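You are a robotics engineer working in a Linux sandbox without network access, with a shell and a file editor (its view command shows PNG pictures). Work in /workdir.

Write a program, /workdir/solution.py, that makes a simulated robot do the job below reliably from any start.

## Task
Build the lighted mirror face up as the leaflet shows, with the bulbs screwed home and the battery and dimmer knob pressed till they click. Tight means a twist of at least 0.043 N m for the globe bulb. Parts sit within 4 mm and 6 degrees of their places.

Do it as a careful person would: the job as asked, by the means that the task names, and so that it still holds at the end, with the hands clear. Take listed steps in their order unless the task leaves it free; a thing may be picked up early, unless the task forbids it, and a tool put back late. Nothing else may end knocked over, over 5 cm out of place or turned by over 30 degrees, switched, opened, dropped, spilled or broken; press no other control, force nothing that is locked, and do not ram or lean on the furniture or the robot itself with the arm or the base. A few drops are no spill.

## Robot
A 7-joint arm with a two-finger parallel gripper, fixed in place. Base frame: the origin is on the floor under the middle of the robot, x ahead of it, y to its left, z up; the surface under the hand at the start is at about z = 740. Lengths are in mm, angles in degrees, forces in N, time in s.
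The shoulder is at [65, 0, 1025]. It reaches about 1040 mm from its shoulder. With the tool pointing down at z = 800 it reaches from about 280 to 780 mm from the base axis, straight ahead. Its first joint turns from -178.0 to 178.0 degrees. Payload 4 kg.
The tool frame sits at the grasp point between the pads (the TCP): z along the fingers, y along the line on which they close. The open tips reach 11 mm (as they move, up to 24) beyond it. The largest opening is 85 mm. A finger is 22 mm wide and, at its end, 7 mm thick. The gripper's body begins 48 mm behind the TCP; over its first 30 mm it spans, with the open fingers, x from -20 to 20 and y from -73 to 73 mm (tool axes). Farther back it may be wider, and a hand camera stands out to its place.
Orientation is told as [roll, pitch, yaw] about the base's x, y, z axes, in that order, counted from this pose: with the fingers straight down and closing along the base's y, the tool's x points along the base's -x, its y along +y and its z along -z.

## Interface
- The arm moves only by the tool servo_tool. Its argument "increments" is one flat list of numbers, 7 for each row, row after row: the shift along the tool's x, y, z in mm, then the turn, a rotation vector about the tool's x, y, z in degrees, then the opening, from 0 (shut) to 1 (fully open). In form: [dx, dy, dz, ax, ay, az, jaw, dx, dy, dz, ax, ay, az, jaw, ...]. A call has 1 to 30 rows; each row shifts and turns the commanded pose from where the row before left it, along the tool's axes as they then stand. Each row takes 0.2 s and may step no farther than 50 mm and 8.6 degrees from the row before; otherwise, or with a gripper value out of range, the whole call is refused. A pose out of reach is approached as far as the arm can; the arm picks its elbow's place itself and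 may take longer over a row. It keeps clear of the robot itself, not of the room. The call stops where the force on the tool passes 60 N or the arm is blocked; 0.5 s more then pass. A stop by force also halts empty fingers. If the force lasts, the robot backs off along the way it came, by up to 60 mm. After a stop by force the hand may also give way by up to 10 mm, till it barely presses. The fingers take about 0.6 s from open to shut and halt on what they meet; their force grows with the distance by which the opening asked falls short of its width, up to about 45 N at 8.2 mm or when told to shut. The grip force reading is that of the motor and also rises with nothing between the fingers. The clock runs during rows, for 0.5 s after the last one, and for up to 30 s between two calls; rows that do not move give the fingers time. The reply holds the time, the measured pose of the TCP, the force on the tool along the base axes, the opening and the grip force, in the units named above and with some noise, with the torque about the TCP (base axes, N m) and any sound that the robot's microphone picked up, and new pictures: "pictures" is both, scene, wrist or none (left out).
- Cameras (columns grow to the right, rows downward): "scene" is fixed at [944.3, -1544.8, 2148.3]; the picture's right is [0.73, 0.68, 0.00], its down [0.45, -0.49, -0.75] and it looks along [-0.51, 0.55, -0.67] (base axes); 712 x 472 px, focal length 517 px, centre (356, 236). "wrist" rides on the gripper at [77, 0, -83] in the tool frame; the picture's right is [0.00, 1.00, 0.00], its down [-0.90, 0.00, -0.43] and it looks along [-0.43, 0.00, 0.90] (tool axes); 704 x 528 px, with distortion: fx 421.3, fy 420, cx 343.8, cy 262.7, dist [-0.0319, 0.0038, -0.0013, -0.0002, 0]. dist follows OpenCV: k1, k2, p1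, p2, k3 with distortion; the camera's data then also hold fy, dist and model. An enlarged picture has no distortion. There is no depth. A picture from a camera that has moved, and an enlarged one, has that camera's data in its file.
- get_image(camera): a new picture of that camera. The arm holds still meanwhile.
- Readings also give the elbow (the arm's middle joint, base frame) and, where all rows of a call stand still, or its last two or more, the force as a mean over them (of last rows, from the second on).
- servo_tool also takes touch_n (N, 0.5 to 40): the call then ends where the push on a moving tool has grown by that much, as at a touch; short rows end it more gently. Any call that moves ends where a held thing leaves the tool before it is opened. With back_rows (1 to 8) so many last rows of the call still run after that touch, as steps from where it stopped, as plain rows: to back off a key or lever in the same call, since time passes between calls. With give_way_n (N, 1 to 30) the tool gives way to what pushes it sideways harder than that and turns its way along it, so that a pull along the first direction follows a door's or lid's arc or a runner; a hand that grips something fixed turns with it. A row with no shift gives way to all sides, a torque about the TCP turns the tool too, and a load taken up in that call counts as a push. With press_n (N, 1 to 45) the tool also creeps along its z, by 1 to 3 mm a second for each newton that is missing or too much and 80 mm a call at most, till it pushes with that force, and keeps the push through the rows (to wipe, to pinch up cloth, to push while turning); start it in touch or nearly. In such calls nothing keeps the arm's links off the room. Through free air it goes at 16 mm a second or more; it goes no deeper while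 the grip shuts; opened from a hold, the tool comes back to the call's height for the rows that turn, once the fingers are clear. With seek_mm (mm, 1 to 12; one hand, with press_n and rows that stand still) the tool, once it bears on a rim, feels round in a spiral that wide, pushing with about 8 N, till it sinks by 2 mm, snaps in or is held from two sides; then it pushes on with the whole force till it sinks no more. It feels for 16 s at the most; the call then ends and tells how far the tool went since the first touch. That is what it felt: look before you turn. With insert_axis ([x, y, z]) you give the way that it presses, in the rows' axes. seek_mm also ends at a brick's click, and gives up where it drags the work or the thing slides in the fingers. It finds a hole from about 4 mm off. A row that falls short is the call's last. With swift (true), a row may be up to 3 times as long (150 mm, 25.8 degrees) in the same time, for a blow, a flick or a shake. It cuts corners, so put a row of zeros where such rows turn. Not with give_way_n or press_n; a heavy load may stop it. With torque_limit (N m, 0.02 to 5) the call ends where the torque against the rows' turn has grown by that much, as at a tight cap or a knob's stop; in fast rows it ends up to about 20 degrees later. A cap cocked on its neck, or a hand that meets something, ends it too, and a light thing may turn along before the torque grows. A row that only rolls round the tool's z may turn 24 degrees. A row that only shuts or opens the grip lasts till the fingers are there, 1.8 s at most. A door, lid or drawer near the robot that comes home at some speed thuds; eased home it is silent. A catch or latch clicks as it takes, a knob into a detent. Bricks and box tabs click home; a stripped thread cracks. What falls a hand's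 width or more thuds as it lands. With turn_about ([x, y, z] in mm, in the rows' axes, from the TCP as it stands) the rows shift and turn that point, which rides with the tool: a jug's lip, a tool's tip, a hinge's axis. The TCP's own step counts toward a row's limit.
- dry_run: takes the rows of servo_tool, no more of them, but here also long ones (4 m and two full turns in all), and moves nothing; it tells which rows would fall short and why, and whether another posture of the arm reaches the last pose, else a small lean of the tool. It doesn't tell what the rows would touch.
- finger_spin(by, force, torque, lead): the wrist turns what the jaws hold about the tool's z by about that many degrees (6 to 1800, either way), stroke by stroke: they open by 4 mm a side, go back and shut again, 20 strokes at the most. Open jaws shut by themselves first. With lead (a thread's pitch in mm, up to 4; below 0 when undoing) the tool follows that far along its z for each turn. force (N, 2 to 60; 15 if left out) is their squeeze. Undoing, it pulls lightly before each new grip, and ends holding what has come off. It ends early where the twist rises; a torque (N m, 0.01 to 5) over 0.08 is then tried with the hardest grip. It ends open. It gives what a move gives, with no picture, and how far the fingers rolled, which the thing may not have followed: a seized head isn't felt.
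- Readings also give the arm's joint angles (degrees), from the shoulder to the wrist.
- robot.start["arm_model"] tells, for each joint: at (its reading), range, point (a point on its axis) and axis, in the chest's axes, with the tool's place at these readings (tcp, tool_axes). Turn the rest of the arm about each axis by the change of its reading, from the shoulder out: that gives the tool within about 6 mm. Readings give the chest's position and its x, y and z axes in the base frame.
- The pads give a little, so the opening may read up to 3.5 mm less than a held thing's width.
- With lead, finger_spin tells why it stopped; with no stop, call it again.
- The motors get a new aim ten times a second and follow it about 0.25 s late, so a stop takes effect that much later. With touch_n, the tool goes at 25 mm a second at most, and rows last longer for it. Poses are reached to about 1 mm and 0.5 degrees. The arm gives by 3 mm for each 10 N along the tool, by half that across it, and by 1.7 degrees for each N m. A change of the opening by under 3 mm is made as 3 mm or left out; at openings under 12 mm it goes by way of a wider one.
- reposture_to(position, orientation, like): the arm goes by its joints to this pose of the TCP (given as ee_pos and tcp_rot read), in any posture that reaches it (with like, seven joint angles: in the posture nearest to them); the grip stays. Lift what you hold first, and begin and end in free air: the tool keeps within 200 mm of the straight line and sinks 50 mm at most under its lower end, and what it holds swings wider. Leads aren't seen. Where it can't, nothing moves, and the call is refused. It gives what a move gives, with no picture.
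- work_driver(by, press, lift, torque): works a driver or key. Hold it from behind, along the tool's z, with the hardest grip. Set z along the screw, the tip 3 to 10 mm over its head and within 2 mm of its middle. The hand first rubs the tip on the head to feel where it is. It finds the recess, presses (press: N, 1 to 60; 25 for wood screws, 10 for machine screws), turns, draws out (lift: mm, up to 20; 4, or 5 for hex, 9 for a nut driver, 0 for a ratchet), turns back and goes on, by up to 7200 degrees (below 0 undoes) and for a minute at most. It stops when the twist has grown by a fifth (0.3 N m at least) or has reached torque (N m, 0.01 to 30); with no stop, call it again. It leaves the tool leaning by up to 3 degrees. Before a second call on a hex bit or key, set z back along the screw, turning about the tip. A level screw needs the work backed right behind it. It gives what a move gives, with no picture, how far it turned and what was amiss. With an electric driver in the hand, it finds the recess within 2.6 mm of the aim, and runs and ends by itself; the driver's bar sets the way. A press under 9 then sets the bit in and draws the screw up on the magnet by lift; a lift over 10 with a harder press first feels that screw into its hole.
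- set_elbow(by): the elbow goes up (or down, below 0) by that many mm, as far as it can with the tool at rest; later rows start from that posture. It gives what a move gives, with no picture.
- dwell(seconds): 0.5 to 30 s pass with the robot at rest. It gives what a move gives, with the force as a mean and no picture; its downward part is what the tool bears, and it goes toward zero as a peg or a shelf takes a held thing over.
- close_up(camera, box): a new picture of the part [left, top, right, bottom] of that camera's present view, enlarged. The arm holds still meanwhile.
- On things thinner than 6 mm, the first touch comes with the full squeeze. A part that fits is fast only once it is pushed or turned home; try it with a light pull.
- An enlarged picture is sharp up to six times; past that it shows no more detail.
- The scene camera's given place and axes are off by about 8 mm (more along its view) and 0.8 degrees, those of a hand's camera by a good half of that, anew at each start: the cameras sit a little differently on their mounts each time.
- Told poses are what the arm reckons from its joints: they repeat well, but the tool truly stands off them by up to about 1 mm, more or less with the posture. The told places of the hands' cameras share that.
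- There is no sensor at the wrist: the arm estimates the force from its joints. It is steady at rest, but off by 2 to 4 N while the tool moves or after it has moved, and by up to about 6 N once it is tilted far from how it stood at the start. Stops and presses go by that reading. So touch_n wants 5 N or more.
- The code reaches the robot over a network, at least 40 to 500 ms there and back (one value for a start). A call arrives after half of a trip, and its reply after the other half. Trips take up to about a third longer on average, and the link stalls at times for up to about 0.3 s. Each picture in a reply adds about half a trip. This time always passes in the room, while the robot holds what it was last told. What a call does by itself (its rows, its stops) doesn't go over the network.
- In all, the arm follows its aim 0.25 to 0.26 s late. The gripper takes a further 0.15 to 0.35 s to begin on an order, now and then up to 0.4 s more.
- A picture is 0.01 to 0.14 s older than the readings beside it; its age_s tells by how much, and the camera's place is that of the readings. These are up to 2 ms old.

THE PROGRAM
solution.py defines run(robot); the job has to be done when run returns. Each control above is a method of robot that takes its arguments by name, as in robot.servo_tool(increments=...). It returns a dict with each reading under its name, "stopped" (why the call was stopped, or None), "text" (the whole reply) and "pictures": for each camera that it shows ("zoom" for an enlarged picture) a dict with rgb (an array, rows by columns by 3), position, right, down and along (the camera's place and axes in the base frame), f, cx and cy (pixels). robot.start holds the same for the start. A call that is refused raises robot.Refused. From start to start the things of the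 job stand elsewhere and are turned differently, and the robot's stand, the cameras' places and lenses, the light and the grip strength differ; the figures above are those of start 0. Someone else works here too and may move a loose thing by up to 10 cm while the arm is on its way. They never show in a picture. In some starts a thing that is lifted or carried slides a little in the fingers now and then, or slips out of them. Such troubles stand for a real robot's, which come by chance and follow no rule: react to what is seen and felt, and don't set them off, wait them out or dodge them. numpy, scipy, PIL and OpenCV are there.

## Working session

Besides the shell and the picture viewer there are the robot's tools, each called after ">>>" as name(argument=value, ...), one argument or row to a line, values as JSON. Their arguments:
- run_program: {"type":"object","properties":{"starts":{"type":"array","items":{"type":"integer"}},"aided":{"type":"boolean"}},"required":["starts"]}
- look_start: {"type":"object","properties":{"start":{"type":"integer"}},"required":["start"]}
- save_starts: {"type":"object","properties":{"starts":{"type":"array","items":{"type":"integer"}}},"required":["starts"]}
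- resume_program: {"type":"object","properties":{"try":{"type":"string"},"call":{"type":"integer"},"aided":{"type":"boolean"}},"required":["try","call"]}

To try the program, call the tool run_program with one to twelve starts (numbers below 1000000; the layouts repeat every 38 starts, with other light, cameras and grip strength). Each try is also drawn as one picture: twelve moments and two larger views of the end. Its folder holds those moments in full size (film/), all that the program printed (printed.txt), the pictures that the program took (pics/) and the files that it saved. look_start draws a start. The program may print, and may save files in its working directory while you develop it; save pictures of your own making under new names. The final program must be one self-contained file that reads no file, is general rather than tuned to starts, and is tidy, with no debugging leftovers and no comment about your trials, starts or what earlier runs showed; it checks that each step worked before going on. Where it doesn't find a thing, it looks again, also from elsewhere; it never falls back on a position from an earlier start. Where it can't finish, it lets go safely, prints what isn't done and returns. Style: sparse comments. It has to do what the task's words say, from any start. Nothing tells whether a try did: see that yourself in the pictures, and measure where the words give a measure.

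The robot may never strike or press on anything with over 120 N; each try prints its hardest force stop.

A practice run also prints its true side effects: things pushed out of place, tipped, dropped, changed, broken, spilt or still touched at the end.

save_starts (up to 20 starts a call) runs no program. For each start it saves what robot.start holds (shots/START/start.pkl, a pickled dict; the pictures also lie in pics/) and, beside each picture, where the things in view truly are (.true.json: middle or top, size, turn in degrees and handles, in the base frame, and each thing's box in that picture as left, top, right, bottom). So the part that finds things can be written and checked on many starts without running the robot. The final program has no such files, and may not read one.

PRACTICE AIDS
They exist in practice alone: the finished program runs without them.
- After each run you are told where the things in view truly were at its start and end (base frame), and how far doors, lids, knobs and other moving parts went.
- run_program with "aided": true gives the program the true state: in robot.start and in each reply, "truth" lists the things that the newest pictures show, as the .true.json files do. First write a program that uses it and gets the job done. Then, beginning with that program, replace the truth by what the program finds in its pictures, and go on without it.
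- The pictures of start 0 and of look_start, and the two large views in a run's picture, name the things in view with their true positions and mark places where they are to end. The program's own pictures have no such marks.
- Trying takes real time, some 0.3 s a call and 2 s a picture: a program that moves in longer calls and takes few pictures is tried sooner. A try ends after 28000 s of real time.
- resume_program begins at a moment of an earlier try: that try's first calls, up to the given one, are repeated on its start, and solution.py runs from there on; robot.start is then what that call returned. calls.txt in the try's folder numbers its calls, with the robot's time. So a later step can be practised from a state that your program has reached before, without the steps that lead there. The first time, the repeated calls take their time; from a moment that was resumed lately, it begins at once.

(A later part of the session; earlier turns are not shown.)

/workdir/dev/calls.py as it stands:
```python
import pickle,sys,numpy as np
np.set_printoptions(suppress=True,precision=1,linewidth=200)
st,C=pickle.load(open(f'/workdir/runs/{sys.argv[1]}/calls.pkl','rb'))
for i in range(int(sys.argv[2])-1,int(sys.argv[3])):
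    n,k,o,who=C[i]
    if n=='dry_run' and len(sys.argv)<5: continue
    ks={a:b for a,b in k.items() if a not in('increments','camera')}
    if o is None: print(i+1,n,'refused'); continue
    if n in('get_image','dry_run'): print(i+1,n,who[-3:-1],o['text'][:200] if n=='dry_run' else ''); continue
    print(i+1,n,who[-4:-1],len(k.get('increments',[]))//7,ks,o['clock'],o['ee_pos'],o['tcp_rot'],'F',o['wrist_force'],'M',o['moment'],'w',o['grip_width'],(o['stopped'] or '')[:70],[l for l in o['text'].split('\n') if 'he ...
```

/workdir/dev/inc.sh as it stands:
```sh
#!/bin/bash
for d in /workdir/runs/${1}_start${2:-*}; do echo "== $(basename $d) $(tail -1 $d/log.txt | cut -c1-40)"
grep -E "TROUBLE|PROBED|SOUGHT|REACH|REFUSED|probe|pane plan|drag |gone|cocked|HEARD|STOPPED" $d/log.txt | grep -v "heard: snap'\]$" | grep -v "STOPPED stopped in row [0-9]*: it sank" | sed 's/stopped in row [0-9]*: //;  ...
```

>>> run_program(
  starts=[90,91,92,93,94,95,97,99,101,102,103,104],
  aided=true,
)

```text
start 90: the program ran to its end; ended at 1317 s after 437 calls; force stops 0; side effects: none; picture: runs/036_start90/film.png
truly, at the start (base frame, mm): mirror housing middle [365.0, 515.0, 777.0], turned -45.0 degrees; mirror pane middle [139.0, 708.0, 771.0], turned -45.0 degrees; trim ring middle [343.0, 357.0, 753.0], turned 49.0 degrees; trim ring middle [515.0, 270.0, 753.0], turned 103.0 degrees; trim ring middle [551.0, 171.0, 753.0], turned 19.0 degrees; trim ring middle [381.0, 299.0, 753.0], turned -140.0 degrees; trim ring middle [465.0, 180.0, 753.0], turned 112.0 degrees; trim ring middle [699.0, 317.0, 753.0], turned 52.0 degrees; battery pack middle [248.0, 413.0, 754.0], turned -144.0 degrees; globe bulb middle [495.0, 384.0, 775.0], turned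 -45.0 degrees; globe bulb middle [544.0, 334.0, 775.0], turned -45.0 degrees; globe bulb middle [614.0, 246.0, 762.0], turned 28.0 degrees; globe bulb middle [666.0, 432.0, 756.0], turned 1.0 degrees; globe bulb middle [594.0, 383.0, 775.0], turned -45.0 degrees; globe bulb middle [435.0, 254.0, 762.0], turned -104.0 degrees
truly, at the end (base frame, mm): mirror housing middle [365.0, 515.0, 777.0], turned -46.0 degrees; mirror pane middle [365.0, 517.0, 787.0], turned -46.0 degrees; trim ring middle [292.0, 590.0, 796.0], turned 109.0 degrees; trim ring middle [243.0, 543.0, 796.0], turned 174.0 degrees; trim ring middle [439.0, 440.0, 796.0], turned 49.0 degrees; trim ring middle [340.0, 638.0, 796.0], turned -99.0 degrees; trim ring middle [487.0, 488.0, 796.0], turned 112.0 degrees; trim ring middle [389.0, 393.0, 796.0], turned 113.0 degrees; globe bulb middle [487.0, 488.0, 821.0], turned -89.0 degrees; globe bulb middle [292.0, 591.0, 821.0], turned 30.0 degrees; globe bulb middle [389.0, 393.0, 821.0], turned 138.0 degrees; globe bulb middle [243.0, 543.0, 821.0], turned -41.0 degrees; globe bulb middle [438.0, 440.0, 821.0], turned 1.0 degrees; globe bulb middle [340.0, 638.0, 821.0], turned -47.0 degrees; black dimmer knob middle [312.0, 464.0, 797.0], turned 155.0 degrees; project board middle [340.0, 491.0, 755.0], turned -45.0 degrees
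The mirror is built.

start 91: the program ran to its end; ended at 1440 s after 564 calls; force stops 0; side effects: none; picture: runs/036_start91/film.png
truly, at the start (base frame, mm): mirror housing middle [259.0, 542.0, 777.0], turned -45.0 degrees; mirror pane middle [33.0, 733.0, 771.0], turned -45.0 degrees; trim ring middle [494.0, 211.0, 753.0], turned 0.0 degrees; trim ring middle [388.0, 313.0, 753.0], turned -45.0 degrees; trim ring middle [421.0, 233.0, 753.0], turned -71.0 degrees; trim ring middle [210.0, 305.0, 747.0], turned -151.0 degrees; trim ring middle [325.0, 246.0, 753.0], turned -30.0 degrees; trim ring middle [369.0, 188.0, 753.0], turned -154.0 degrees; battery pack middle [243.0, 363.0, 754.0], turned -53.0 degrees; globe bulb middle [390.0, 411.0, 775.0], turned -45.0 degrees; globe bulb middle [439.0, 361.0, 775.0], turned -45.0 degrees; globe bulb middle [568.0, 302.0, 762.0], turned -103.0 degrees; globe bulb middle [463.0, 490.0, 762.0], turned 140.0 degrees; globe bulb middle [549.0, 457.0, 756.0], turned 28.0 degrees; globe bulb middle [538.0, 361.0, 775.0], turned -45.0 degrees; black dimmer knob middle [137.0, 478.0, 754.0], turned 53.0 degrees
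truly, at the end (base frame, mm): mirror housing middle [260.0, 542.0, 777.0], turned -45.0 degrees; mirror pane middle [259.0, 543.0, 787.0], turned -45.0 degrees; trim ring middle [286.0, 419.0, 796.0], turned 15.0 degrees; trim ring middle [333.0, 467.0, 796.0], turned 105.0 degrees; trim ring middle [138.0, 568.0, 796.0], turned 20.0 degrees; trim ring middle [233.0, 664.0, 796.0], turned -30.0 degrees; trim ring middle [185.0, 616.0, 796.0], turned -179.0 degrees; trim ring middle [382.0, 515.0, 796.0], turned 42.0 degrees; globe bulb middle [185.0, 616.0, 821.0], turned 33.0 degrees; globe bulb middle [234.0, 664.0, 821.0], turned -58.0 degrees; globe bulb middle [137.0, 568.0, 821.0], turned -42.0 degrees; globe bulb middle [285.0, 419.0, 821.0], turned -61.0 degrees; globe bulb middle [334.0, 467.0, 821.0], turned 102.0 degrees; globe bulb middle [382.0, 515.0, 821.0], turned -73.0 degrees; black dimmer knob middle [207.0, 489.0, 797.0], turned -1.0 degrees; project board middle [234.0, 517.0, 755.0], turned -45.0 degrees
The mirror is built.

start 92: the program ran to its end; ended at 1546 s after 819 calls; force stops 0; side effects: none; picture: runs/036_start92/film.png
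truly, at the start (base frame, mm): mirror housing middle [330.0, 612.0, 777.0], turned -45.0 degrees; mirror pane middle [103.0, 803.0, 771.0], turned -45.0 degrees; trim ring middle [395.0, 413.0, 753.0], turned -179.0 degrees; trim ring middle [459.0, 384.0, 753.0], turned -45.0 degrees; trim ring middle [507.0, 336.0, 753.0], turned -45.0 degrees; trim ring middle [326.0, 398.0, 753.0], turned -119.0 degrees; trim ring middle [356.0, 351.0, 753.0], turned 51.0 degrees; trim ring middle [488.0, 238.0, 753.0], turned 177.0 degrees; battery pack middle [243.0, 483.0, 754.0], turned -45.0 degrees; globe bulb middle [423.0, 436.0, 762.0], turned -116.0 degrees; globe bulb middle [510.0, 432.0, 775.0], turned -45.0 degrees; globe bulb middle [589.0, 340.0, 762.0], turned -124.0 degrees; globe bulb middle [510.0, 531.0, 775.0], turned -45.0 degrees; globe bulb middle [614.0, 579.0, 756.0], turned -55.0 degrees; globe bulb middle [656.0, 444.0, 761.0], turned 82.0 degrees; black dimmer knob middle [168.0, 519.0, 754.0], turned -16.0 degrees
truly, at the end (base frame, mm): mirror housing middle [331.0, 611.0, 777.0], turned -45.0 degrees; mirror pane middle [331.0, 612.0, 787.0], turned -46.0 degrees; trim ring middle [404.0, 537.0, 796.0], turned 120.0 degrees; trim ring middle [356.0, 488.0, 796.0], turned -30.0 degrees; trim ring middle [256.0, 686.0, 796.0], turned -135.0 degrees; trim ring middle [306.0, 733.0, 796.0], turned -10.0 degrees; trim ring middle [452.0, 584.0, 796.0], turned -32.0 degrees; globe bulb middle [453.0, 584.0, 821.0], turned 57.0 degrees; globe bulb middle [305.0, 733.0, 821.0], turned 92.0 degrees; globe bulb middle [208.0, 638.0, 821.0], turned -26.0 degrees; globe bulb middle [257.0, 685.0, 821.0], turned 136.0 degrees; globe bulb middle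 [614.0, 579.0, 756.0], turned -55.0 degrees; globe bulb middle [404.0, 536.0, 821.0], turned -62.0 degrees; project board middle [305.0, 587.0, 755.0], turned -45.0 degrees; mirror leaflet middle [503.0, 781.0, 873.0], turned -44.0 degrees
Not done: bulb 6 and all that follows it in the leaflet (no way to take a bulb).

start 93: the program ran to its end; ended at 1308 s after 824 calls; force stops 0; side effects: none; picture: runs/036_start93/film.png
truly, at the start (base frame, mm): mirror housing middle [353.0, 427.0, 777.0], turned -45.0 degrees; mirror pane middle [128.0, 620.0, 771.0], turned -45.0 degrees; trim ring middle [273.0, 278.0, 753.0], turned 0.0 degrees; trim ring middle [516.0, 181.0, 753.0], turned 46.0 degrees; trim ring middle [561.0, 133.0, 753.0], turned 85.0 degrees; trim ring middle [357.0, 219.0, 753.0], turned -159.0 degrees; trim ring middle [428.0, 137.0, 753.0], turned 153.0 degrees; trim ring middle [475.0, 77.0, 753.0], turned -147.0 degrees; battery pack middle [191.0, 378.0, 754.0], turned -96.0 degrees; globe bulb middle [483.0, 296.0, 775.0], turned -45.0 degrees; globe bulb middle [532.0, 246.0, 775.0], turned -45.0 degrees; globe bulb middle [581.0, 196.0, 775.0], turned -45.0 degrees; globe bulb middle [689.0, 173.0, 762.0], turned -15.0 degrees; globe bulb middle [611.0, 371.0, 756.0], turned 7.0 degrees; globe bulb middle [668.0, 265.0, 762.0], turned -70.0 degrees
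truly, at the end (base frame, mm): mirror housing middle [353.0, 428.0, 777.0], turned -45.0 degrees; mirror pane middle [353.0, 430.0, 787.0], turned -45.0 degrees; trim ring middle [327.0, 551.0, 796.0], turned -165.0 degrees; trim ring middle [230.0, 456.0, 796.0], turned 17.0 degrees; trim ring middle [379.0, 306.0, 796.0], turned -153.0 degrees; trim ring middle [476.0, 402.0, 796.0], turned -130.0 degrees; trim ring middle [280.0, 503.0, 796.0], turned -74.0 degrees; trim ring middle [427.0, 354.0, 796.0], turned -13.0 degrees; globe bulb middle [327.0, 551.0, 821.0], turned -74.0 degrees; globe bulb middle [475.0, 402.0, 821.0], turned -75.0 degrees; globe bulb middle [279.0, 503.0, 821.0], turned 121.0 degrees; globe bulb middle [427.0, 354.0, 821.0], turned 43.0 degrees; globe bulb middle [394.0, 195.0, 762.0], turned -35.0 degrees; globe bulb middle [231.0, 455.0, 821.0], turned 50.0 degrees; black dimmer knob middle [92.0, 444.0, 754.0], turned 144.0 degrees; project board middle [328.0, 403.0, 755.0], turned -45.0 degrees
Not done: bulb 6 and all that follows it in the leaflet (no way to take the bulb).

start 94: the program ran to its end; ended at 1442 s after 483 calls; force stops 0; side effects: none; picture: runs/036_start94/film.png
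truly, at the start (base frame, mm): mirror housing middle [471.0, 471.0, 777.0], turned -45.0 degrees; mirror pane middle [245.0, 662.0, 771.0], turned -45.0 degrees; trim ring middle [403.0, 256.0, 750.0], turned 107.0 degrees; trim ring middle [617.0, 235.0, 753.0], turned -39.0 degrees; trim ring middle [530.0, 231.0, 753.0], turned 142.0 degrees; trim ring middle [541.0, 114.0, 750.0], turned 7.0 degrees; trim ring middle [673.0, 150.0, 753.0], turned 129.0 degrees; trim ring middle [617.0, 98.0, 753.0], turned 140.0 degrees; battery pack middle [384.0, 342.0, 754.0], turned -45.0 degrees; globe bulb middle [602.0, 340.0, 775.0], turned -45.0 degrees; globe bulb middle [651.0, 291.0, 775.0], turned -45.0 degrees; globe bulb middle [723.0, 205.0, 766.0], turned 3.0 degrees; globe bulb middle [793.0, 260.0, 762.0], turned 150.0 degrees; globe bulb middle [701.0, 340.0, 775.0], turned -45.0 degrees; globe bulb middle [750.0, 291.0, 775.0], turned -45.0 degrees; black dimmer knob middle [287.0, 462.0, 754.0], turned -133.0 degrees
truly, at the end (base frame, mm): mirror housing middle [472.0, 471.0, 777.0], turned -45.0 degrees; mirror pane middle [471.0, 471.0, 787.0], turned -46.0 degrees; trim ring middle [446.0, 593.0, 796.0], turned -59.0 degrees; trim ring middle [349.0, 498.0, 796.0], turned -25.0 degrees; trim ring middle [398.0, 545.0, 796.0], turned -23.0 degrees; trim ring middle [593.0, 444.0, 796.0], turned 142.0 degrees; trim ring middle [497.0, 349.0, 796.0], turned -96.0 degrees; trim ring middle [545.0, 396.0, 796.0], turned -41.0 degrees; globe bulb middle [446.0, 594.0, 821.0], turned 76.0 degrees; globe bulb middle [594.0, 445.0, 821.0], turned 91.0 degrees; globe bulb middle [349.0, 498.0, 821.0], turned -78.0 degrees; globe bulb middle [497.0,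 349.0, 821.0], turned 22.0 degrees; globe bulb middle [398.0, 546.0, 821.0], turned -14.0 degrees; globe bulb middle [545.0, 397.0, 821.0], turned 107.0 degrees; black dimmer knob middle [419.0, 419.0, 797.0], turned 134.0 degrees; project board middle [446.0, 446.0, 755.0], turned -45.0 degrees
The mirror is built.

start 95: the program ran to its end; ended at 1183 s after 536 calls; force stops 0; side effects: none; picture: runs/036_start95/film.png
truly, at the start (base frame, mm): mirror housing middle [436.0, 436.0, 777.0], turned -45.0 degrees; mirror pane middle [209.0, 626.0, 771.0], turned -45.0 degrees; trim ring middle [656.0, 96.0, 753.0], turned 59.0 degrees; trim ring middle [565.0, 207.0, 753.0], turned -45.0 degrees; trim ring middle [613.0, 159.0, 753.0], turned -45.0 degrees; trim ring middle [371.0, 221.0, 750.0], turned -176.0 degrees; trim ring middle [505.0, 164.0, 753.0], turned -165.0 degrees; trim ring middle [552.0, 95.0, 753.0], turned 53.0 degrees; battery pack middle [310.0, 327.0, 754.0], turned -58.0 degrees; globe bulb middle [510.0, 253.0, 762.0], turned -49.0 degrees; globe bulb middle [616.0, 255.0, 775.0], turned -45.0 degrees; globe bulb middle [665.0, 206.0, 775.0], turned -45.0 degrees; globe bulb middle [763.0, 310.0, 757.0], turned 46.0 degrees; globe bulb middle [665.0, 305.0, 775.0], turned -45.0 degrees; globe bulb middle [715.0, 255.0, 775.0], turned -45.0 degrees; black dimmer knob middle [194.0, 397.0, 748.0], turned -19.0 degrees
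truly, at the end (base frame, mm): mirror housing middle [435.0, 435.0, 777.0], turned -45.0 degrees; mirror pane middle [435.0, 436.0, 787.0], turned -45.0 degrees; trim ring middle [312.0, 462.0, 796.0], turned 75.0 degrees; trim ring middle [509.0, 361.0, 796.0], turned -90.0 degrees; trim ring middle [410.0, 558.0, 796.0], turned -13.0 degrees; trim ring middle [461.0, 313.0, 796.0], turned 103.0 degrees; trim ring middle [557.0, 409.0, 796.0], turned -126.0 degrees; globe bulb middle [510.0, 252.0, 762.0], turned -49.0 degrees; globe bulb middle [409.0, 558.0, 821.0], turned 1.0 degrees; globe bulb middle [558.0, 409.0, 821.0], turned 91.0 degrees; globe bulb middle [763.0, 310.0, 757.0], turned 46.0 degrees; globe bulb middle [509.0, 361.0, 821.0], turned -105.0 degrees; black dimmer knob middle [194.0, 397.0, 748.0], turned -19.0 degrees; project board middle [411.0, 411.0, 755.0], turned -45.0 degrees
Not done: bulb 5 and all that follows it in the leaflet (the fingers were stopped on their way to the bulb).

start 97: the program ran to its end; ended at 1603 s after 917 calls; force stops 0; side effects: none; picture: runs/036_start97/film.png
truly, at the start (base frame, mm): mirror housing middle [330.0, 612.0, 777.0], turned -45.0 degrees; mirror pane middle [103.0, 803.0, 771.0], turned -45.0 degrees; trim ring middle [308.0, 435.0, 753.0], turned 19.0 degrees; trim ring middle [459.0, 384.0, 753.0], turned -45.0 degrees; trim ring middle [530.0, 301.0, 753.0], turned 15.0 degrees; trim ring middle [290.0, 366.0, 750.0], turned 105.0 degrees; trim ring middle [382.0, 318.0, 753.0], turned -24.0 degrees; trim ring middle [456.0, 262.0, 753.0], turned -63.0 degrees; battery pack middle [192.0, 506.0, 754.0], turned 18.0 degrees; globe bulb middle [516.0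, 233.0, 762.0], turned 36.0 degrees; globe bulb middle [510.0, 432.0, 775.0], turned -45.0 degrees; globe bulb middle [559.0, 383.0, 775.0], turned -45.0 degrees; globe bulb middle [656.0, 349.0, 762.0], turned 30.0 degrees; globe bulb middle [559.0, 482.0, 775.0], turned -45.0 degrees; globe bulb middle [609.0, 529.0, 756.0], turned -168.0 degrees; black dimmer knob middle [86.0, 582.0, 751.0], turned -107.0 degrees
truly, at the end (base frame, mm): mirror housing middle [330.0, 612.0, 777.0], turned -45.0 degrees; mirror pane middle [329.0, 613.0, 787.0], turned -46.0 degrees; trim ring middle [256.0, 687.0, 796.0], turned 169.0 degrees; trim ring middle [404.0, 537.0, 796.0], turned 105.0 degrees; trim ring middle [354.0, 489.0, 796.0], turned 164.0 degrees; trim ring middle [452.0, 584.0, 796.0], turned 89.0 degrees; trim ring middle [305.0, 734.0, 796.0], turned -24.0 degrees; globe bulb middle [304.0, 734.0, 821.0], turned -173.0 degrees; globe bulb middle [256.0, 687.0, 823.0], turned -14.0 degrees; globe bulb middle [452.0, 585.0, 821.0], turned 32.0 degrees; globe bulb middle [207.0, 639.0, 821.0], turned 168.0 degrees; globe bulb middle [403.0, 537.0, 821.0], turned 76.0 degrees; globe bulb middle [355.0, 489.0, 821.0], turned -145.0 degrees; black dimmer knob middle [277.0, 560.0, 799.0], turned -15.0 degrees; project board middle [305.0, 588.0, 755.0], turned -45.0 degrees; mirror leaflet middle [462.0, 841.0, 873.0], turned -52.0 degrees
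The mirror is built.

start 99: the program ran to its end; ended at 1454 s after 438 calls; force stops 0; side effects: none; picture: runs/036_start99/film.png
truly, at the start (base frame, mm): mirror housing middle [471.0, 471.0, 777.0], turned -45.0 degrees; mirror pane middle [245.0, 662.0, 771.0], turned -45.0 degrees; trim ring middle [552.0, 291.0, 753.0], turned -45.0 degrees; trim ring middle [600.0, 243.0, 753.0], turned -45.0 degrees; trim ring middle [648.0, 194.0, 753.0], turned -45.0 degrees; trim ring middle [477.0, 218.0, 753.0], turned 117.0 degrees; trim ring middle [730.0, 192.0, 753.0], turned -42.0 degrees; trim ring middle [605.0, 97.0, 753.0], turned -76.0 degrees; battery pack middle [433.0, 298.0, 754.0], turned 124.0 degrees; globe bulb middle [526.0, 106.0, 755.0], turned -143.0 degrees; globe bulb middle [651.0, 291.0, 775.0], turned -45.0 degrees; globe bulb middle [691.0, 144.0, 762.0], turned -63.0 degrees; globe bulb middle [816.0, 245.0, 762.0], turned 2.0 degrees; globe bulb middle [701.0, 340.0, 775.0], turned -45.0 degrees; globe bulb middle [750.0, 291.0, 775.0], turned -45.0 degrees; black dimmer knob middle [238.0, 467.0, 754.0], turned 45.0 degrees
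truly, at the end (base frame, mm): mirror housing middle [471.0, 471.0, 777.0], turned -45.0 degrees; mirror pane middle [471.0, 472.0, 787.0], turned -45.0 degrees; trim ring middle [397.0, 545.0, 796.0], turned -30.0 degrees; trim ring middle [546.0, 396.0, 796.0], turned -7.0 degrees; trim ring middle [349.0, 497.0, 796.0], turned -30.0 degrees; trim ring middle [498.0, 349.0, 796.0], turned 139.0 degrees; trim ring middle [594.0, 445.0, 796.0], turned 104.0 degrees; globe bulb middle [445.0, 593.0, 821.0], turned -56.0 degrees; globe bulb middle [397.0, 545.0, 821.0], turned 108.0 degrees; globe bulb middle [594.0, 445.0, 821.0], turned -69.0 degrees; globe bulb middle [498.0, 349.0, 821.0], turned -47.0 degrees; globe bulb middle [546.0, 397.0, 821.0], turned 121.0 degrees; globe bulb middle [349.0, 497.0, 821.0], turned 125.0 degrees; black dimmer knob middle [419.0, 418.0, 797.0], turned -165.0 degrees; project board middle [446.0, 446.0, 755.0], turned -45.0 degrees; mirror leaflet middle [640.0, 652.0, 873.0], turned -47.0 degrees
The mirror is built.

start 101: the program ran to its end; ended at 1287 s after 482 calls; force stops 0; side effects: none; picture: runs/036_start101/film.png
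truly, at the start (base frame, mm): mirror housing middle [459.0, 493.0, 777.0], turned -46.0 degrees; mirror pane middle [235.0, 686.0, 771.0], turned -46.0 degrees; trim ring middle [510.0, 284.0, 753.0], turned 93.0 degrees; trim ring middle [586.0, 263.0, 753.0], turned -46.0 degrees; trim ring middle [668.0, 181.0, 753.0], turned -161.0 degrees; trim ring middle [443.0, 209.0, 747.0], turned 145.0 degrees; trim ring middle [523.0, 195.0, 753.0], turned 32.0 degrees; trim ring middle [585.0, 167.0, 753.0], turned -46.0 degrees; battery pack middle [336.0, 414.0, 754.0], turned -53.0 degrees; globe bulb middle [430.0, 315.0, 762.0], turned 176.0 degrees; globe bulb middle [638.0, 310.0, 775.0], turned -46.0 degrees; globe bulb middle [687.0, 260.0, 775.0], turned -46.0 degrees; globe bulb middle [639.0, 409.0, 775.0], turned -46.0 degrees; globe bulb middle [688.0, 359.0, 775.0], turned -46.0 degrees; globe bulb middle [623.0, 208.0, 762.0], turned -15.0 degrees; black dimmer knob middle [179.0, 486.0, 748.0], turned -35.0 degrees
truly, at the end (base frame, mm): mirror housing middle [459.0, 491.0, 777.0], turned -46.0 degrees; mirror pane middle [460.0, 491.0, 787.0], turned -46.0 degrees; trim ring middle [387.0, 567.0, 796.0], turned -133.0 degrees; trim ring middle [338.0, 521.0, 796.0], turned 120.0 degrees; trim ring middle [482.0, 369.0, 796.0], turned -135.0 degrees; trim ring middle [436.0, 614.0, 796.0], turned 68.0 degrees; trim ring middle [581.0, 463.0, 796.0], turned 147.0 degrees; trim ring middle [533.0, 416.0, 796.0], turned 69.0 degrees; globe bulb middle [483.0, 368.0, 821.0], turned -40.0 degrees; globe bulb middle [581.0, 462.0, 821.0], turned 89.0 degrees; globe bulb middle [387.0, 567.0, 821.0], turned -75.0 degrees; globe bulb middle [532.0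, 415.0, 821.0], turned 90.0 degrees; globe bulb middle [338.0, 520.0, 821.0], turned -75.0 degrees; globe bulb middle [436.0, 614.0, 821.0], turned -29.0 degrees; black dimmer knob middle [406.0, 440.0, 797.0], turned 70.0 degrees; project board middle [434.0, 468.0, 755.0], turned -46.0 degrees
The mirror is built.

start 102: the program ran to its end; ended at 465 s after 320 calls; force stops 0; side effects: none; picture: runs/036_start102/film.png
truly, at the start (base frame, mm): mirror housing middle [400.0, 612.0, 777.0], turned -45.0 degrees; mirror pane middle [174.0, 803.0, 771.0], turned -45.0 degrees; trim ring middle [413.0, 311.0, 747.0], turned 32.0 degrees; trim ring middle [491.0, 419.0, 753.0], turned -3.0 degrees; trim ring middle [625.0, 303.0, 753.0], turned 134.0 degrees; trim ring middle [577.0, 223.0, 753.0], turned 129.0 degrees; trim ring middle [482.0, 326.0, 753.0], turned -58.0 degrees; trim ring middle [506.0, 259.0, 753.0], turned 74.0 degrees; battery pack middle [166.0, 596.0, 754.0], turned -71.0 degrees; globe bulb middle [531.0, 482.0, 775.0], turned -45.0 degrees; globe bulb middle [581.0, 432.0, 775.0], turned -45.0 degrees; globe bulb middle [589.0, 355.0, 762.0], turned 79.0 degrees; globe bulb middle [754.0, 405.0, 762.0], turned -46.0 degrees; globe bulb middle [630.0, 482.0, 775.0], turned -45.0 degrees; globe bulb middle [689.0, 383.0, 762.0], turned 20.0 degrees; black dimmer knob middle [286.0, 479.0, 754.0], turned 60.0 degrees
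truly, at the end (base frame, mm): mirror housing middle [400.0, 613.0, 777.0], turned -45.0 degrees; mirror pane middle [400.0, 614.0, 787.0], turned -45.0 degrees; trim ring middle [491.0, 419.0, 753.0], turned -3.0 degrees; trim ring middle [625.0, 303.0, 753.0], turned 134.0 degrees; trim ring middle [577.0, 224.0, 753.0], turned 129.0 degrees; trim ring middle [549.0, 311.0, 753.0], turned -58.0 degrees; trim ring middle [436.0, 379.0, 753.0], turned -135.0 degrees; globe bulb middle [531.0, 482.0, 775.0], turned -45.0 degrees; globe bulb middle [581.0, 432.0, 775.0], turned -45.0 degrees; globe bulb middle [589.0, 355.0, 762.0], turned 79.0 degrees; globe bulb middle [754.0, 406.0, 762.0], turned -46.0 degrees; globe bulb middle [630.0, 482.0, 775.0], turned -45.0 degrees; globe bulb middle [689.0, 383.0, 762.0], turned 20.0 degrees; black dimmer knob middle [286.0, 479.0, 754.0], turned 60.0 degrees; project board middle [375.0, 588.0, 755.0], turned -45.0 degrees
Not done: ring 2 and all that follows it in the leaflet (a pose was out of reach).

start 103: the program ran to its end; ended at 1380 s after 511 calls; force stops 0; side effects: none; picture: runs/036_start103/film.png
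truly, at the start (base frame, mm): mirror housing middle [420.0, 521.0, 777.0], turned -45.0 degrees; mirror pane middle [194.0, 712.0, 771.0], turned -45.0 degrees; trim ring middle [186.0, 474.0, 750.0], turned 103.0 degrees; trim ring middle [549.0, 292.0, 753.0], turned -45.0 degrees; trim ring middle [599.0, 218.0, 753.0], turned 128.0 degrees; trim ring middle [486.0, 314.0, 753.0], turned 20.0 degrees; trim ring middle [501.0, 244.0, 753.0], turned -45.0 degrees; trim ring middle [533.0, 188.0, 753.0], turned 37.0 degrees; battery pack middle [308.0, 401.0, 754.0], turned -88.0 degrees; globe bulb middle [373.0, 275.0, 756.0], turned 161.0 degrees; globe bulb middle [600.0, 341.0, 775.0], turned -45.0 degrees; globe bulb middle [671.0, 231.0, 762.0], turned -33.0 degrees; globe bulb middle [600.0, 440.0, 775.0], turned -45.0 degrees; globe bulb middle [650.0, 390.0, 775.0], turned -45.0 degrees; globe bulb middle [778.0, 279.0, 762.0], turned -151.0 degrees; black dimmer knob middle [266.0, 489.0, 754.0], turned 126.0 degrees
truly, at the end (base frame, mm): mirror housing middle [420.0, 520.0, 777.0], turned -45.0 degrees; mirror pane middle [420.0, 521.0, 787.0], turned -46.0 degrees; trim ring middle [394.0, 642.0, 796.0], turned 3.0 degrees; trim ring middle [298.0, 547.0, 796.0], turned -52.0 degrees; trim ring middle [446.0, 398.0, 796.0], turned -158.0 degrees; trim ring middle [494.0, 445.0, 796.0], turned 36.0 degrees; trim ring middle [543.0, 494.0, 796.0], turned 135.0 degrees; trim ring middle [346.0, 594.0, 796.0], turned 51.0 degrees; globe bulb middle [298.0, 547.0, 821.0], turned 149.0 degrees; globe bulb middle [395.0, 643.0, 821.0], turned 139.0 degrees; globe bulb middle [543.0, 494.0, 821.0], turned 50.0 degrees; globe bulb middle [346.0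, 595.0, 821.0], turned 75.0 degrees; globe bulb middle [494.0, 446.0, 821.0], turned 92.0 degrees; globe bulb middle [446.0, 398.0, 821.0], turned 124.0 degrees; black dimmer knob middle [368.0, 468.0, 797.0], turned 51.0 degrees; project board middle [395.0, 496.0, 755.0], turned -45.0 degrees
The mirror is built.

start 104: the program ran to its end; ended at 1766 s after 613 calls; force stops 0; side effects: none; picture: runs/036_start104/film.png
truly, at the start (base frame, mm): mirror housing middle [259.0, 542.0, 777.0], turned -45.0 degrees; mirror pane middle [33.0, 733.0, 771.0], turned -45.0 degrees; trim ring middle [299.0, 225.0, 751.0], turned -58.0 degrees; trim ring middle [459.0, 221.0, 753.0], turned -148.0 degrees; trim ring middle [421.0, 180.0, 753.0], turned -36.0 degrees; trim ring middle [269.0, 299.0, 753.0], turned 176.0 degrees; trim ring middle [362.0, 291.0, 753.0], turned -118.0 degrees; trim ring middle [418.0, 257.0, 753.0], turned 126.0 degrees; battery pack middle [97.0, 497.0, 754.0], turned 113.0 degrees; globe bulb middle [142.0, 399.0, 761.0], turned -134.0 degrees; globe bulb middle [439.0, 361.0, 775.0], turned -45.0 degrees; globe bulb middle [501.0, 265.0, 762.0], turned -137.0 degrees; globe bulb middle [596.0, 443.0, 756.0], turned -19.0 degrees; globe bulb middle [511.0, 439.0, 766.0], turned 34.0 degrees; globe bulb middle [573.0, 340.0, 762.0], turned -114.0 degrees; project board middle [234.0, 517.0, 755.0], turned -45.0 degrees
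truly, at the end (base frame, mm): mirror housing middle [258.0, 542.0, 777.0], turned -45.0 degrees; mirror pane middle [258.0, 543.0, 787.0], turned -46.0 degrees; trim ring middle [284.0, 419.0, 796.0], turned -14.0 degrees; trim ring middle [380.0, 515.0, 796.0], turned 159.0 degrees; trim ring middle [184.0, 616.0, 796.0], turned 11.0 degrees; trim ring middle [135.0, 569.0, 796.0], turned 76.0 degrees; trim ring middle [332.0, 467.0, 796.0], turned -100.0 degrees; globe bulb middle [185.0, 617.0, 821.0], turned -146.0 degrees; globe bulb middle [233.0, 665.0, 821.0], turned -59.0 degrees; globe bulb middle [381.0, 515.0, 821.0], turned -25.0 degrees; globe bulb middle [284.0, 420.0, 821.0], turned 148.0 degrees; globe bulb middle [332.0, 467.0, 821.0], turned -18.0 degrees; globe bulb middle [136.0, 569.0, 821.0], turned 142.0 degrees; black dimmer knob middle [206.0, 490.0, 797.0], turned 55.0 degrees; project board middle [234.0, 517.0, 755.0], turned -45.0 degrees; mirror leaflet middle [444.0, 713.0, 873.0], turned -46.0 degrees
The mirror is built.
```

```bash
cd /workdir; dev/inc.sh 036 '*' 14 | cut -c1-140
```

```text
== 036_start101 [482] real time 2915.42 cpu 97.19
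[72] pane plan -30 15
[83] probe 0.59 [-0.55  0.22 -0.08] [ 0.22  0.06 -2.38]
[246] STOPPED the torque grew by the amount asked
== 036_start102 [320] real time 878.46 cpu 64.24
[95] pane plan -30 15
[106] probe 0.09 [-0.07 -0.05  0.03] [0.16 0.26 0.07]
[147] REACH ['out of reach, approached as far as the arm can: row 2 (row 2: joint 4 at its end (1 is at the shoulder); short by 7.0 mm and 1
[147] TROUBLE install Trouble('a pose was out of reach') 
[148] REACH ['out of reach, approached as far as the arm can: row 3 (row 3: joint 4 at its end (1 is at the shoulder); short by 11.0 mm and 
[169] TROUBLE install Trouble('the ring is not where it was') 
[183] REACH ['out of reach, approached as far as the arm can: row 1 (row 1: joint 4 at its end (1 is at the shoulder); short by 7.0 mm and 1
[183] TROUBLE install Trouble('a pose was out of reach') 
[184] REACH ['out of reach, approached as far as the arm can: row 3 (row 3: joint 4 at its end (1 is at the shoulder); short by 11.0 mm and 
[207] REACH ['out of reach, approached as far as the arm can: row 2 (row 2: joint 4 at its end (1 is at the shoulder); short by 10.0 mm and 
[207] TROUBLE install Trouble('a pose was out of reach') 
[208] REACH ['out of reach, approached as far as the arm can: row 3 (row 3: joint 4 at its end (1 is at the shoulder); short by 11.0 mm and 
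[232] REACH ['out of reach, approached as far as the arm can: row 2 (row 2: joint 4 at its end (1 is at the shoulder); short by 8.0 mm and 1
[232] TROUBLE install Trouble('a pose was out of reach') 
== 036_start103 [511] real time 3216.76 cpu 98.22
[74] pane plan -30 15
[85] probe 0.41 [-0.29 -0.27  0.11] [0.35 0.39 1.91]
[275] STOPPED the torque grew by the amount asked
[364] PROBED [ 0.1  -1.4   1.45] True [0.5, -1.3, 0.1]
== 036_start104 [613] real time 3701.1 cpu 109.73
[89] pane plan -15 15
[100] probe 0.35 [-0.25  0.24 -0.02] [ 0.25  0.51 -0.66]
[161] TROUBLE install Trouble('the ring is not where it was') 
[258] PROBED [-0.82 -0.42 -0.54] False [-2.3, -0.8, 3.3]
[300] gone bulb@[252 113  25] t102/100 err[-2.   2.   0.8]
[371] PROBED [-0.92 -0.07 -0.52] False [-1.0, -0.7, 3.3]
[432] PROBED [-1.05  0.59 12.81] True [0.4, -1.0, 2.2]
[434] PROBED [ 0.95 -0.61 12.51] True [-0.7, -1.2, 2.2]
[436] PROBED [-0.05  1.39 12.71] True [1.4, -0.9, 2.9]
[438] PROBED [ 0.15 -0.81  0.61] False [-1.9, -1.3, 4.6]
== 036_start90 [437] real time 3070.19 cpu 95.17
[72] pane plan -30 15
[83] probe 0.2 [ 0.14 -0.04  0.13] [ 0.68  1.14 -0.23]
[314] PROBED [-0.78 -0.9  -0.95] False [3.4, -0.6, 2.3]
== 036_start91 [564] real time 3355.12 cpu 122.49
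[101] pane plan -15 15
[112] probe 1.2 [ 1.17  0.13 -0.22] [1.41 0.51 0.81]
[130] TROUBLE fit_pane Trouble('the pane is not down on the housing') 
[141] pane plan -30 15
[146] TROUBLE fit_pane Trouble('the pane could not be taken where it was seen') 
[158] pane plan -15 15
[169] probe 0.33 [-0.26  0.21 -0.06] [0.41 0.11 0.01]
[431] PROBED [ 0.06 -1.06 -0.84] False [2.9, 0.3, 3.6]
== 036_start92 [819] real time 3149.29 cpu 168.0
[106] pane plan -30 15
[117] probe 0.33 [-0.33  0.04  0.02] [ 0.93  0.34 -0.48]
[312] STOPPED the torque grew by the amount asked
[419] TROUBLE fit_bulb Trouble('the bulb is not where it was') 
[764] TROUBLE fit_bulb Trouble('no way to take a bulb') 
== 036_start93 [824] real time 2932.04 cpu 133.39
[149] pane plan -45 25
[160] probe 1.3 [ 1.27 -0.02 -0.28] [-0.61 -0.08  0.96]
[178] TROUBLE fit_pane Trouble('the pane is not down on the housing') 
[189] pane plan -45 25
[200] probe 0.56 [-0.47 -0.21  0.24] [-0.51 -0.48 -0.24]
[521] TROUBLE fit_bulb Trouble('the bulb is not in its place') 
[607] TROUBLE fit_bulb Trouble('no way to take the bulb') 
== 036_start94 [483] real time 3201.61 cpu 91.16
[72] pane plan -30 15
[83] probe 0.38 [-0.07  0.35  0.13] [-0.21  0.59 -1.33]
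[257] PROBED [ 0.86 -0.58  2.83] True [-1.8, 0.0, 1.0]
[259] PROBED [-0.74  0.72  3.73] True [-0.8, -0.7, 0.6]
[261] PROBED [ 0.26 -0.88 -0.97] False [2.0, 2.5, 0.3]
== 036_start95 [536] real time 2400.17 cpu 115.28
[72] pane plan -45 20
[83] probe 0.63 [-0.57 -0.26 -0.04] [0.38 0.66 1.76]
[122] TROUBLE install Trouble('the ring was not gripped') 
[131] cocked ring@[102  64  66] t49 0.23
[157] cocked ring@[-108   -2   65] t23 0.25
[183] cocked ring@[101  -4  67] t52 0.24
[209] cocked ring@[-108  -64   64] t46 0.21
[235] cocked ring@[108 -64  64] t47 0.23
[395] TROUBLE fit_bulb Trouble('the fingers were stopped on their way to the bulb') 
== 036_start97 [917] real time 3443.25 cpu 133.02
[48] TROUBLE explore Trouble('the tray was not found') 
[131] pane plan -30 15
[142] probe 1.15 [ 1.12  0.05 -0.25] [0.73 1.44 1.23]
[160] TROUBLE fit_pane Trouble('the pane is not down on the housing') 
[171] pane plan -30 15
[182] probe 0.42 [ 0.07 -0.4   0.12] [0.73 0.24 0.23]
[205] REACH ['out of reach, approached as far as the arm can: row 2 (row 2: joint 7 at its end (1 is at the shoulder); short by 8.0 mm and 0
[205] TROUBLE install Trouble('a pose was out of reach') 
[206] REACH ['out of reach, approached as far as the arm can: row 2 (row 2: joint 7 at its end (1 is at the shoulder); short by 5.0 mm and 0
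[239] REACH ['out of reach, approached as far as the arm can: row 2 (row 2: joint 4, 7 at its end (1 is at the shoulder); short by 6.0 mm an
[239] TROUBLE install Trouble('a pose was out of reach') 
[240] REACH ['out of reach, approached as far as the arm can: row 3 (row 3: joint 4, 7 at its end (1 is at the shoulder); short by 11.0 mm a
[269] TROUBLE install Trouble('the ring was not gripped') 
[278] cocked ring@[-112   72   67] t45 0.23
== 036_start99 [438] real time 3317.49 cpu 86.84
[101] pane plan -30 15
[112] probe 0.2 [-0.13  0.15  0.05] [ 1.1   0.13 -2.49]
```

```bash
cd /workdir; awk -F'[][]' '$2>=120 && $2<=235' runs/036_start102/log.txt | cut -c1-170 | grep -v -E "firm|track|found$" | head -40; python dev/calls.py 036_start102 140 148 j | cut -c1-330
```

```text
[121] pick ring@[ 221 -205    8] t0/0 err[-0.4 -0.2  0.7] 0.85 moved [-0.14 -0.14  0.71] lean 24.0 jaw 50 roll -35.97 ease 50.07
[124] gripped 33.9 [ 0.08  0.   22.04]
[128] in hand ring@[-126  -13   96] t2/1 err[-0.2 -0.5  0. ] [0.78 0.7 ] change [0.39 0.5  0.36] [-0.08 -1.46 -0.01]
[130] in hand ring@[-106   69  102] t1/1 err[ 0.6 -0.3  0.6] [0.78 0.69] change [ 0.22 -0.02 -0.13] [ 0.11 -0.79  0.01]
[133] lowered [-0.16  0.26  1.05] False [2.1, -0.1, 2.3]
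[136] in seat ring@[-106   68   57] t1/0 err[0.4 0.1 1. ] 0.95 0.95 [-0.75 -0.31  1.03]
[136] ===== ring 2 220.2
[139] pick ring@[ 323 -176   13] t6/0 err[-0.8  0.5 -0.5] 0.7 moved [-0.35  0.34 -1.01] lean 12.0 jaw 50 roll -82.62 ease 75.49
[142] gripped 34.7 [-0.16  0.   19.37]
[146] in hand ring@[ 54  18 113] t6/6 err[ 0.5 -0.1  0.4] [0.71 0.63] change [ 2.09  0.4  -0.41] [ 0.32 -6.35  0.01]
[147] REACH ['out of reach, approached as far as the arm can: row 2 (row 2: joint 4 at its end (1 is at the shoulder); short by 7.0 mm and 1.0 degrees)']
[147] TROUBLE install Trouble('a pose was out of reach') 
[148] REACH ['out of reach, approached as far as the arm can: row 3 (row 3: joint 4 at its end (1 is at the shoulder); short by 11.0 mm and 0.0 degrees)']
[151] in hand ring@[ 172 -201   79] t1/0 err[ 0.  -0.3 -0.3] [0.75 0.69] change [-0.08  0.17 -0.08] [ 0.07 -0.67  0.  ]
[161]    level ring [435.93 378.38 752.75] 1.17 101.15 98.64 202
[161] inspected ring@[ 190 -140   13] t0/0 err[-0.  -0.7 -0.3]
[164] pick ring@[ 259 -145   14] t0 0.07 moved [0.25 0.45 0.07] lean 12.0 jaw 50 roll -90.02 ease 70.73
[169]    level ring [464.59 311.96 747.34] 1.23 -34.22 -34.58 143
[169]    level ring [548.36 310.71 752.87] 0.42 105.5 105.29 201
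[169] found ring@[ 318 -109   13] t0/0 err[-0.6 -0.3 -0.1]
[169] TROUBLE install Trouble('the ring is not where it was') 
[173] pick ring@[ 190 -140   13] t4/0 err[-0.5 -0.4 -0.3] 0.75 moved [-0.52  0.34 -0.06] lean 12.0 jaw 50 roll -97.51 ease 67.97
[176] gripped 34.7 [-0.77  0.   19.5 ]
[180] in hand ring@[ 55  18 112] t5/4 err[ 0.1 -0.7  0.4] [0.76 0.69] change [ 0.88  0.5  -0.05] [ 0.55 -4.51  0.02]
[182] in hand ring@[106  66 102] t1/1 err[ 0.4 -0.6  0.4] [0.7  0.62] change [ 0.16  0.04 -0.28] [ 0.47 -0.57  0.  ]
[183] REACH ['out of reach, approached as far as the arm can: row 1 (row 1: joint 4 at its end (1 is at the shoulder); short by 7.0 mm and 1.0 degrees)']
[183] TROUBLE install Trouble('a pose was out of reach') 
[184] REACH ['out of reach, approached as far as the arm can: row 3 (row 3: joint 4 at its end (1 is at the shoulder); short by 11.0 mm and 0.0 degrees)']
[187] in hand ring@[ 171 -205   77] t0/1 err[ 0.3 -0.8  0.3] [0.76 0.68] change [-0.45  0.06  0.44] [-0.16 -0.17 -0.  ]
[196]    level ring [435.32 378.93 753.36] 1.78 101.13 99.4 203
[196] inspected ring@[ 190 -140   13] t0/0 err[-0.6 -0.2  0.4]
[199] pick ring@[ 189 -140   13] t7/0 err[-1.   0.3 -0.5] 0.72 moved [-0.44  0.51 -0.87] lean 12.0 jaw 50 roll -97.63 ease 67.87
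[202] gripped 33.6 [-0.46  0.   18.35]
[206] in hand ring@[ 54  16 114] t7/6 err[ 0.5 -0.7  0.1] [0.75 0.67] change [ 1.33  0.44 -0.39] [ 0.47 -6.96  0.03]
[207] REACH ['out of reach, approached as far as the arm can: row 2 (row 2: joint 4 at its end (1 is at the shoulder); short by 10.0 mm and 1.0 degrees)']
[207] TROUBLE install Trouble('a pose was out of reach') 
[208] REACH ['out of reach, approached as far as the arm can: row 3 (row 3: joint 4 at its end (1 is at the shoulder); short by 11.0 mm and 0.0 degrees)']
[211] in hand ring@[ 173 -202   84] t1/1 err[ 0.3 -0.7 -0.1] [0.37 0.69] change [-2.64  0.13 -2.41] [ 0.21 -0.66  0.  ]
[221]    level ring [435.56 378.36 753.43] 0.59 94.12 94.01 201
[221] inspected ring@[ 190 -141   14] t0/0 err[-0.4 -0.7  0.4]
140 servo_tool ['pick', 'follow', 'move'] 1 {} 226.8 [502.5, 264.0, 800.5] [0.8, 5.8, 135.5] F [0.5, -1.3, 0.3] M [0.33, 0.05, 0.17] w 50.4  [] [47.7, 44.7, 22.2, 92.0, -13.5, 45.7, -66.6]
141 servo_tool ['fetch', 'pick', 'move'] 6 {'touch_n': 8} 228.7 [503.1, 259.9, 771.8] [0.9, 5.7, 135.0] F [0.4, -1.0, 1.4] M [0.35, -0.02, 0.16] w 50.1  [] [46.7, 47.4, 21.3, 93.0, -14.6, 42.1, -66.1]
142 servo_tool ['pick', 'grip', 'stay'] 1 {} 230.2 [502.9, 261.0, 771.9] [0.4, 6.0, 135.0] F [0.6, -1.4, 2.0] M [0.36, 0.03, 0.15] w 34.7  [] [47.0, 47.2, 21.4, 93.5, -14.6, 41.3, -66.3]
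143 servo_tool ['carry', 'follow', 'move'] 4 {} 231.6 [503.7, 260.3, 817.2] [0.8, 5.7, 135.0] F [-0.3, -0.8, -0.6] M [0.31, -0.12, 0.08] w 34.7  [] [47.6, 43.1, 22.8, 91.5, -13.0, 47.8, -66.9]
144 dry_run ['bring', 'route'] every row is in reach
145 servo_tool ['carry', 'follow', 'move'] 10 {} 234.7 [445.9, 587.7, 872.0] [0.0, 12.1, 179.9] F [1.2, -1.3, -0.2] M [0.34, 0.14, 0.13] w 33.9  [] [66.0, 59.4, 14.7, 42.9, -2.4, 72.2, -58.5]
146 get_image ['install', 'insert'] 
147 servo_tool ['carry', 'follow', 'move'] 2 {} 237.1 [512.5, 585.7, 862.4] [0.2, 6.4, 179.8] F [-0.9, -1.0, 1.0] M [0.19, -0.03, 0.16] w 33.9  [] [54.7, 77.5, 13.4, 2.2, -7.9, 96.8, -53.6]
148 servo_tool ['persist', 'recover', 'move'] 3 {} 238.6 [511.2, 584.4, 881.4] [0.0, 6.7, -179.8] F [0.2, -0.4, -1.9] M [0.14, -0.09, 0.08] w 33.9  [] [54.7, 76.1, 16.6, 1.7, -11.0, 98.3, -53.1]
```

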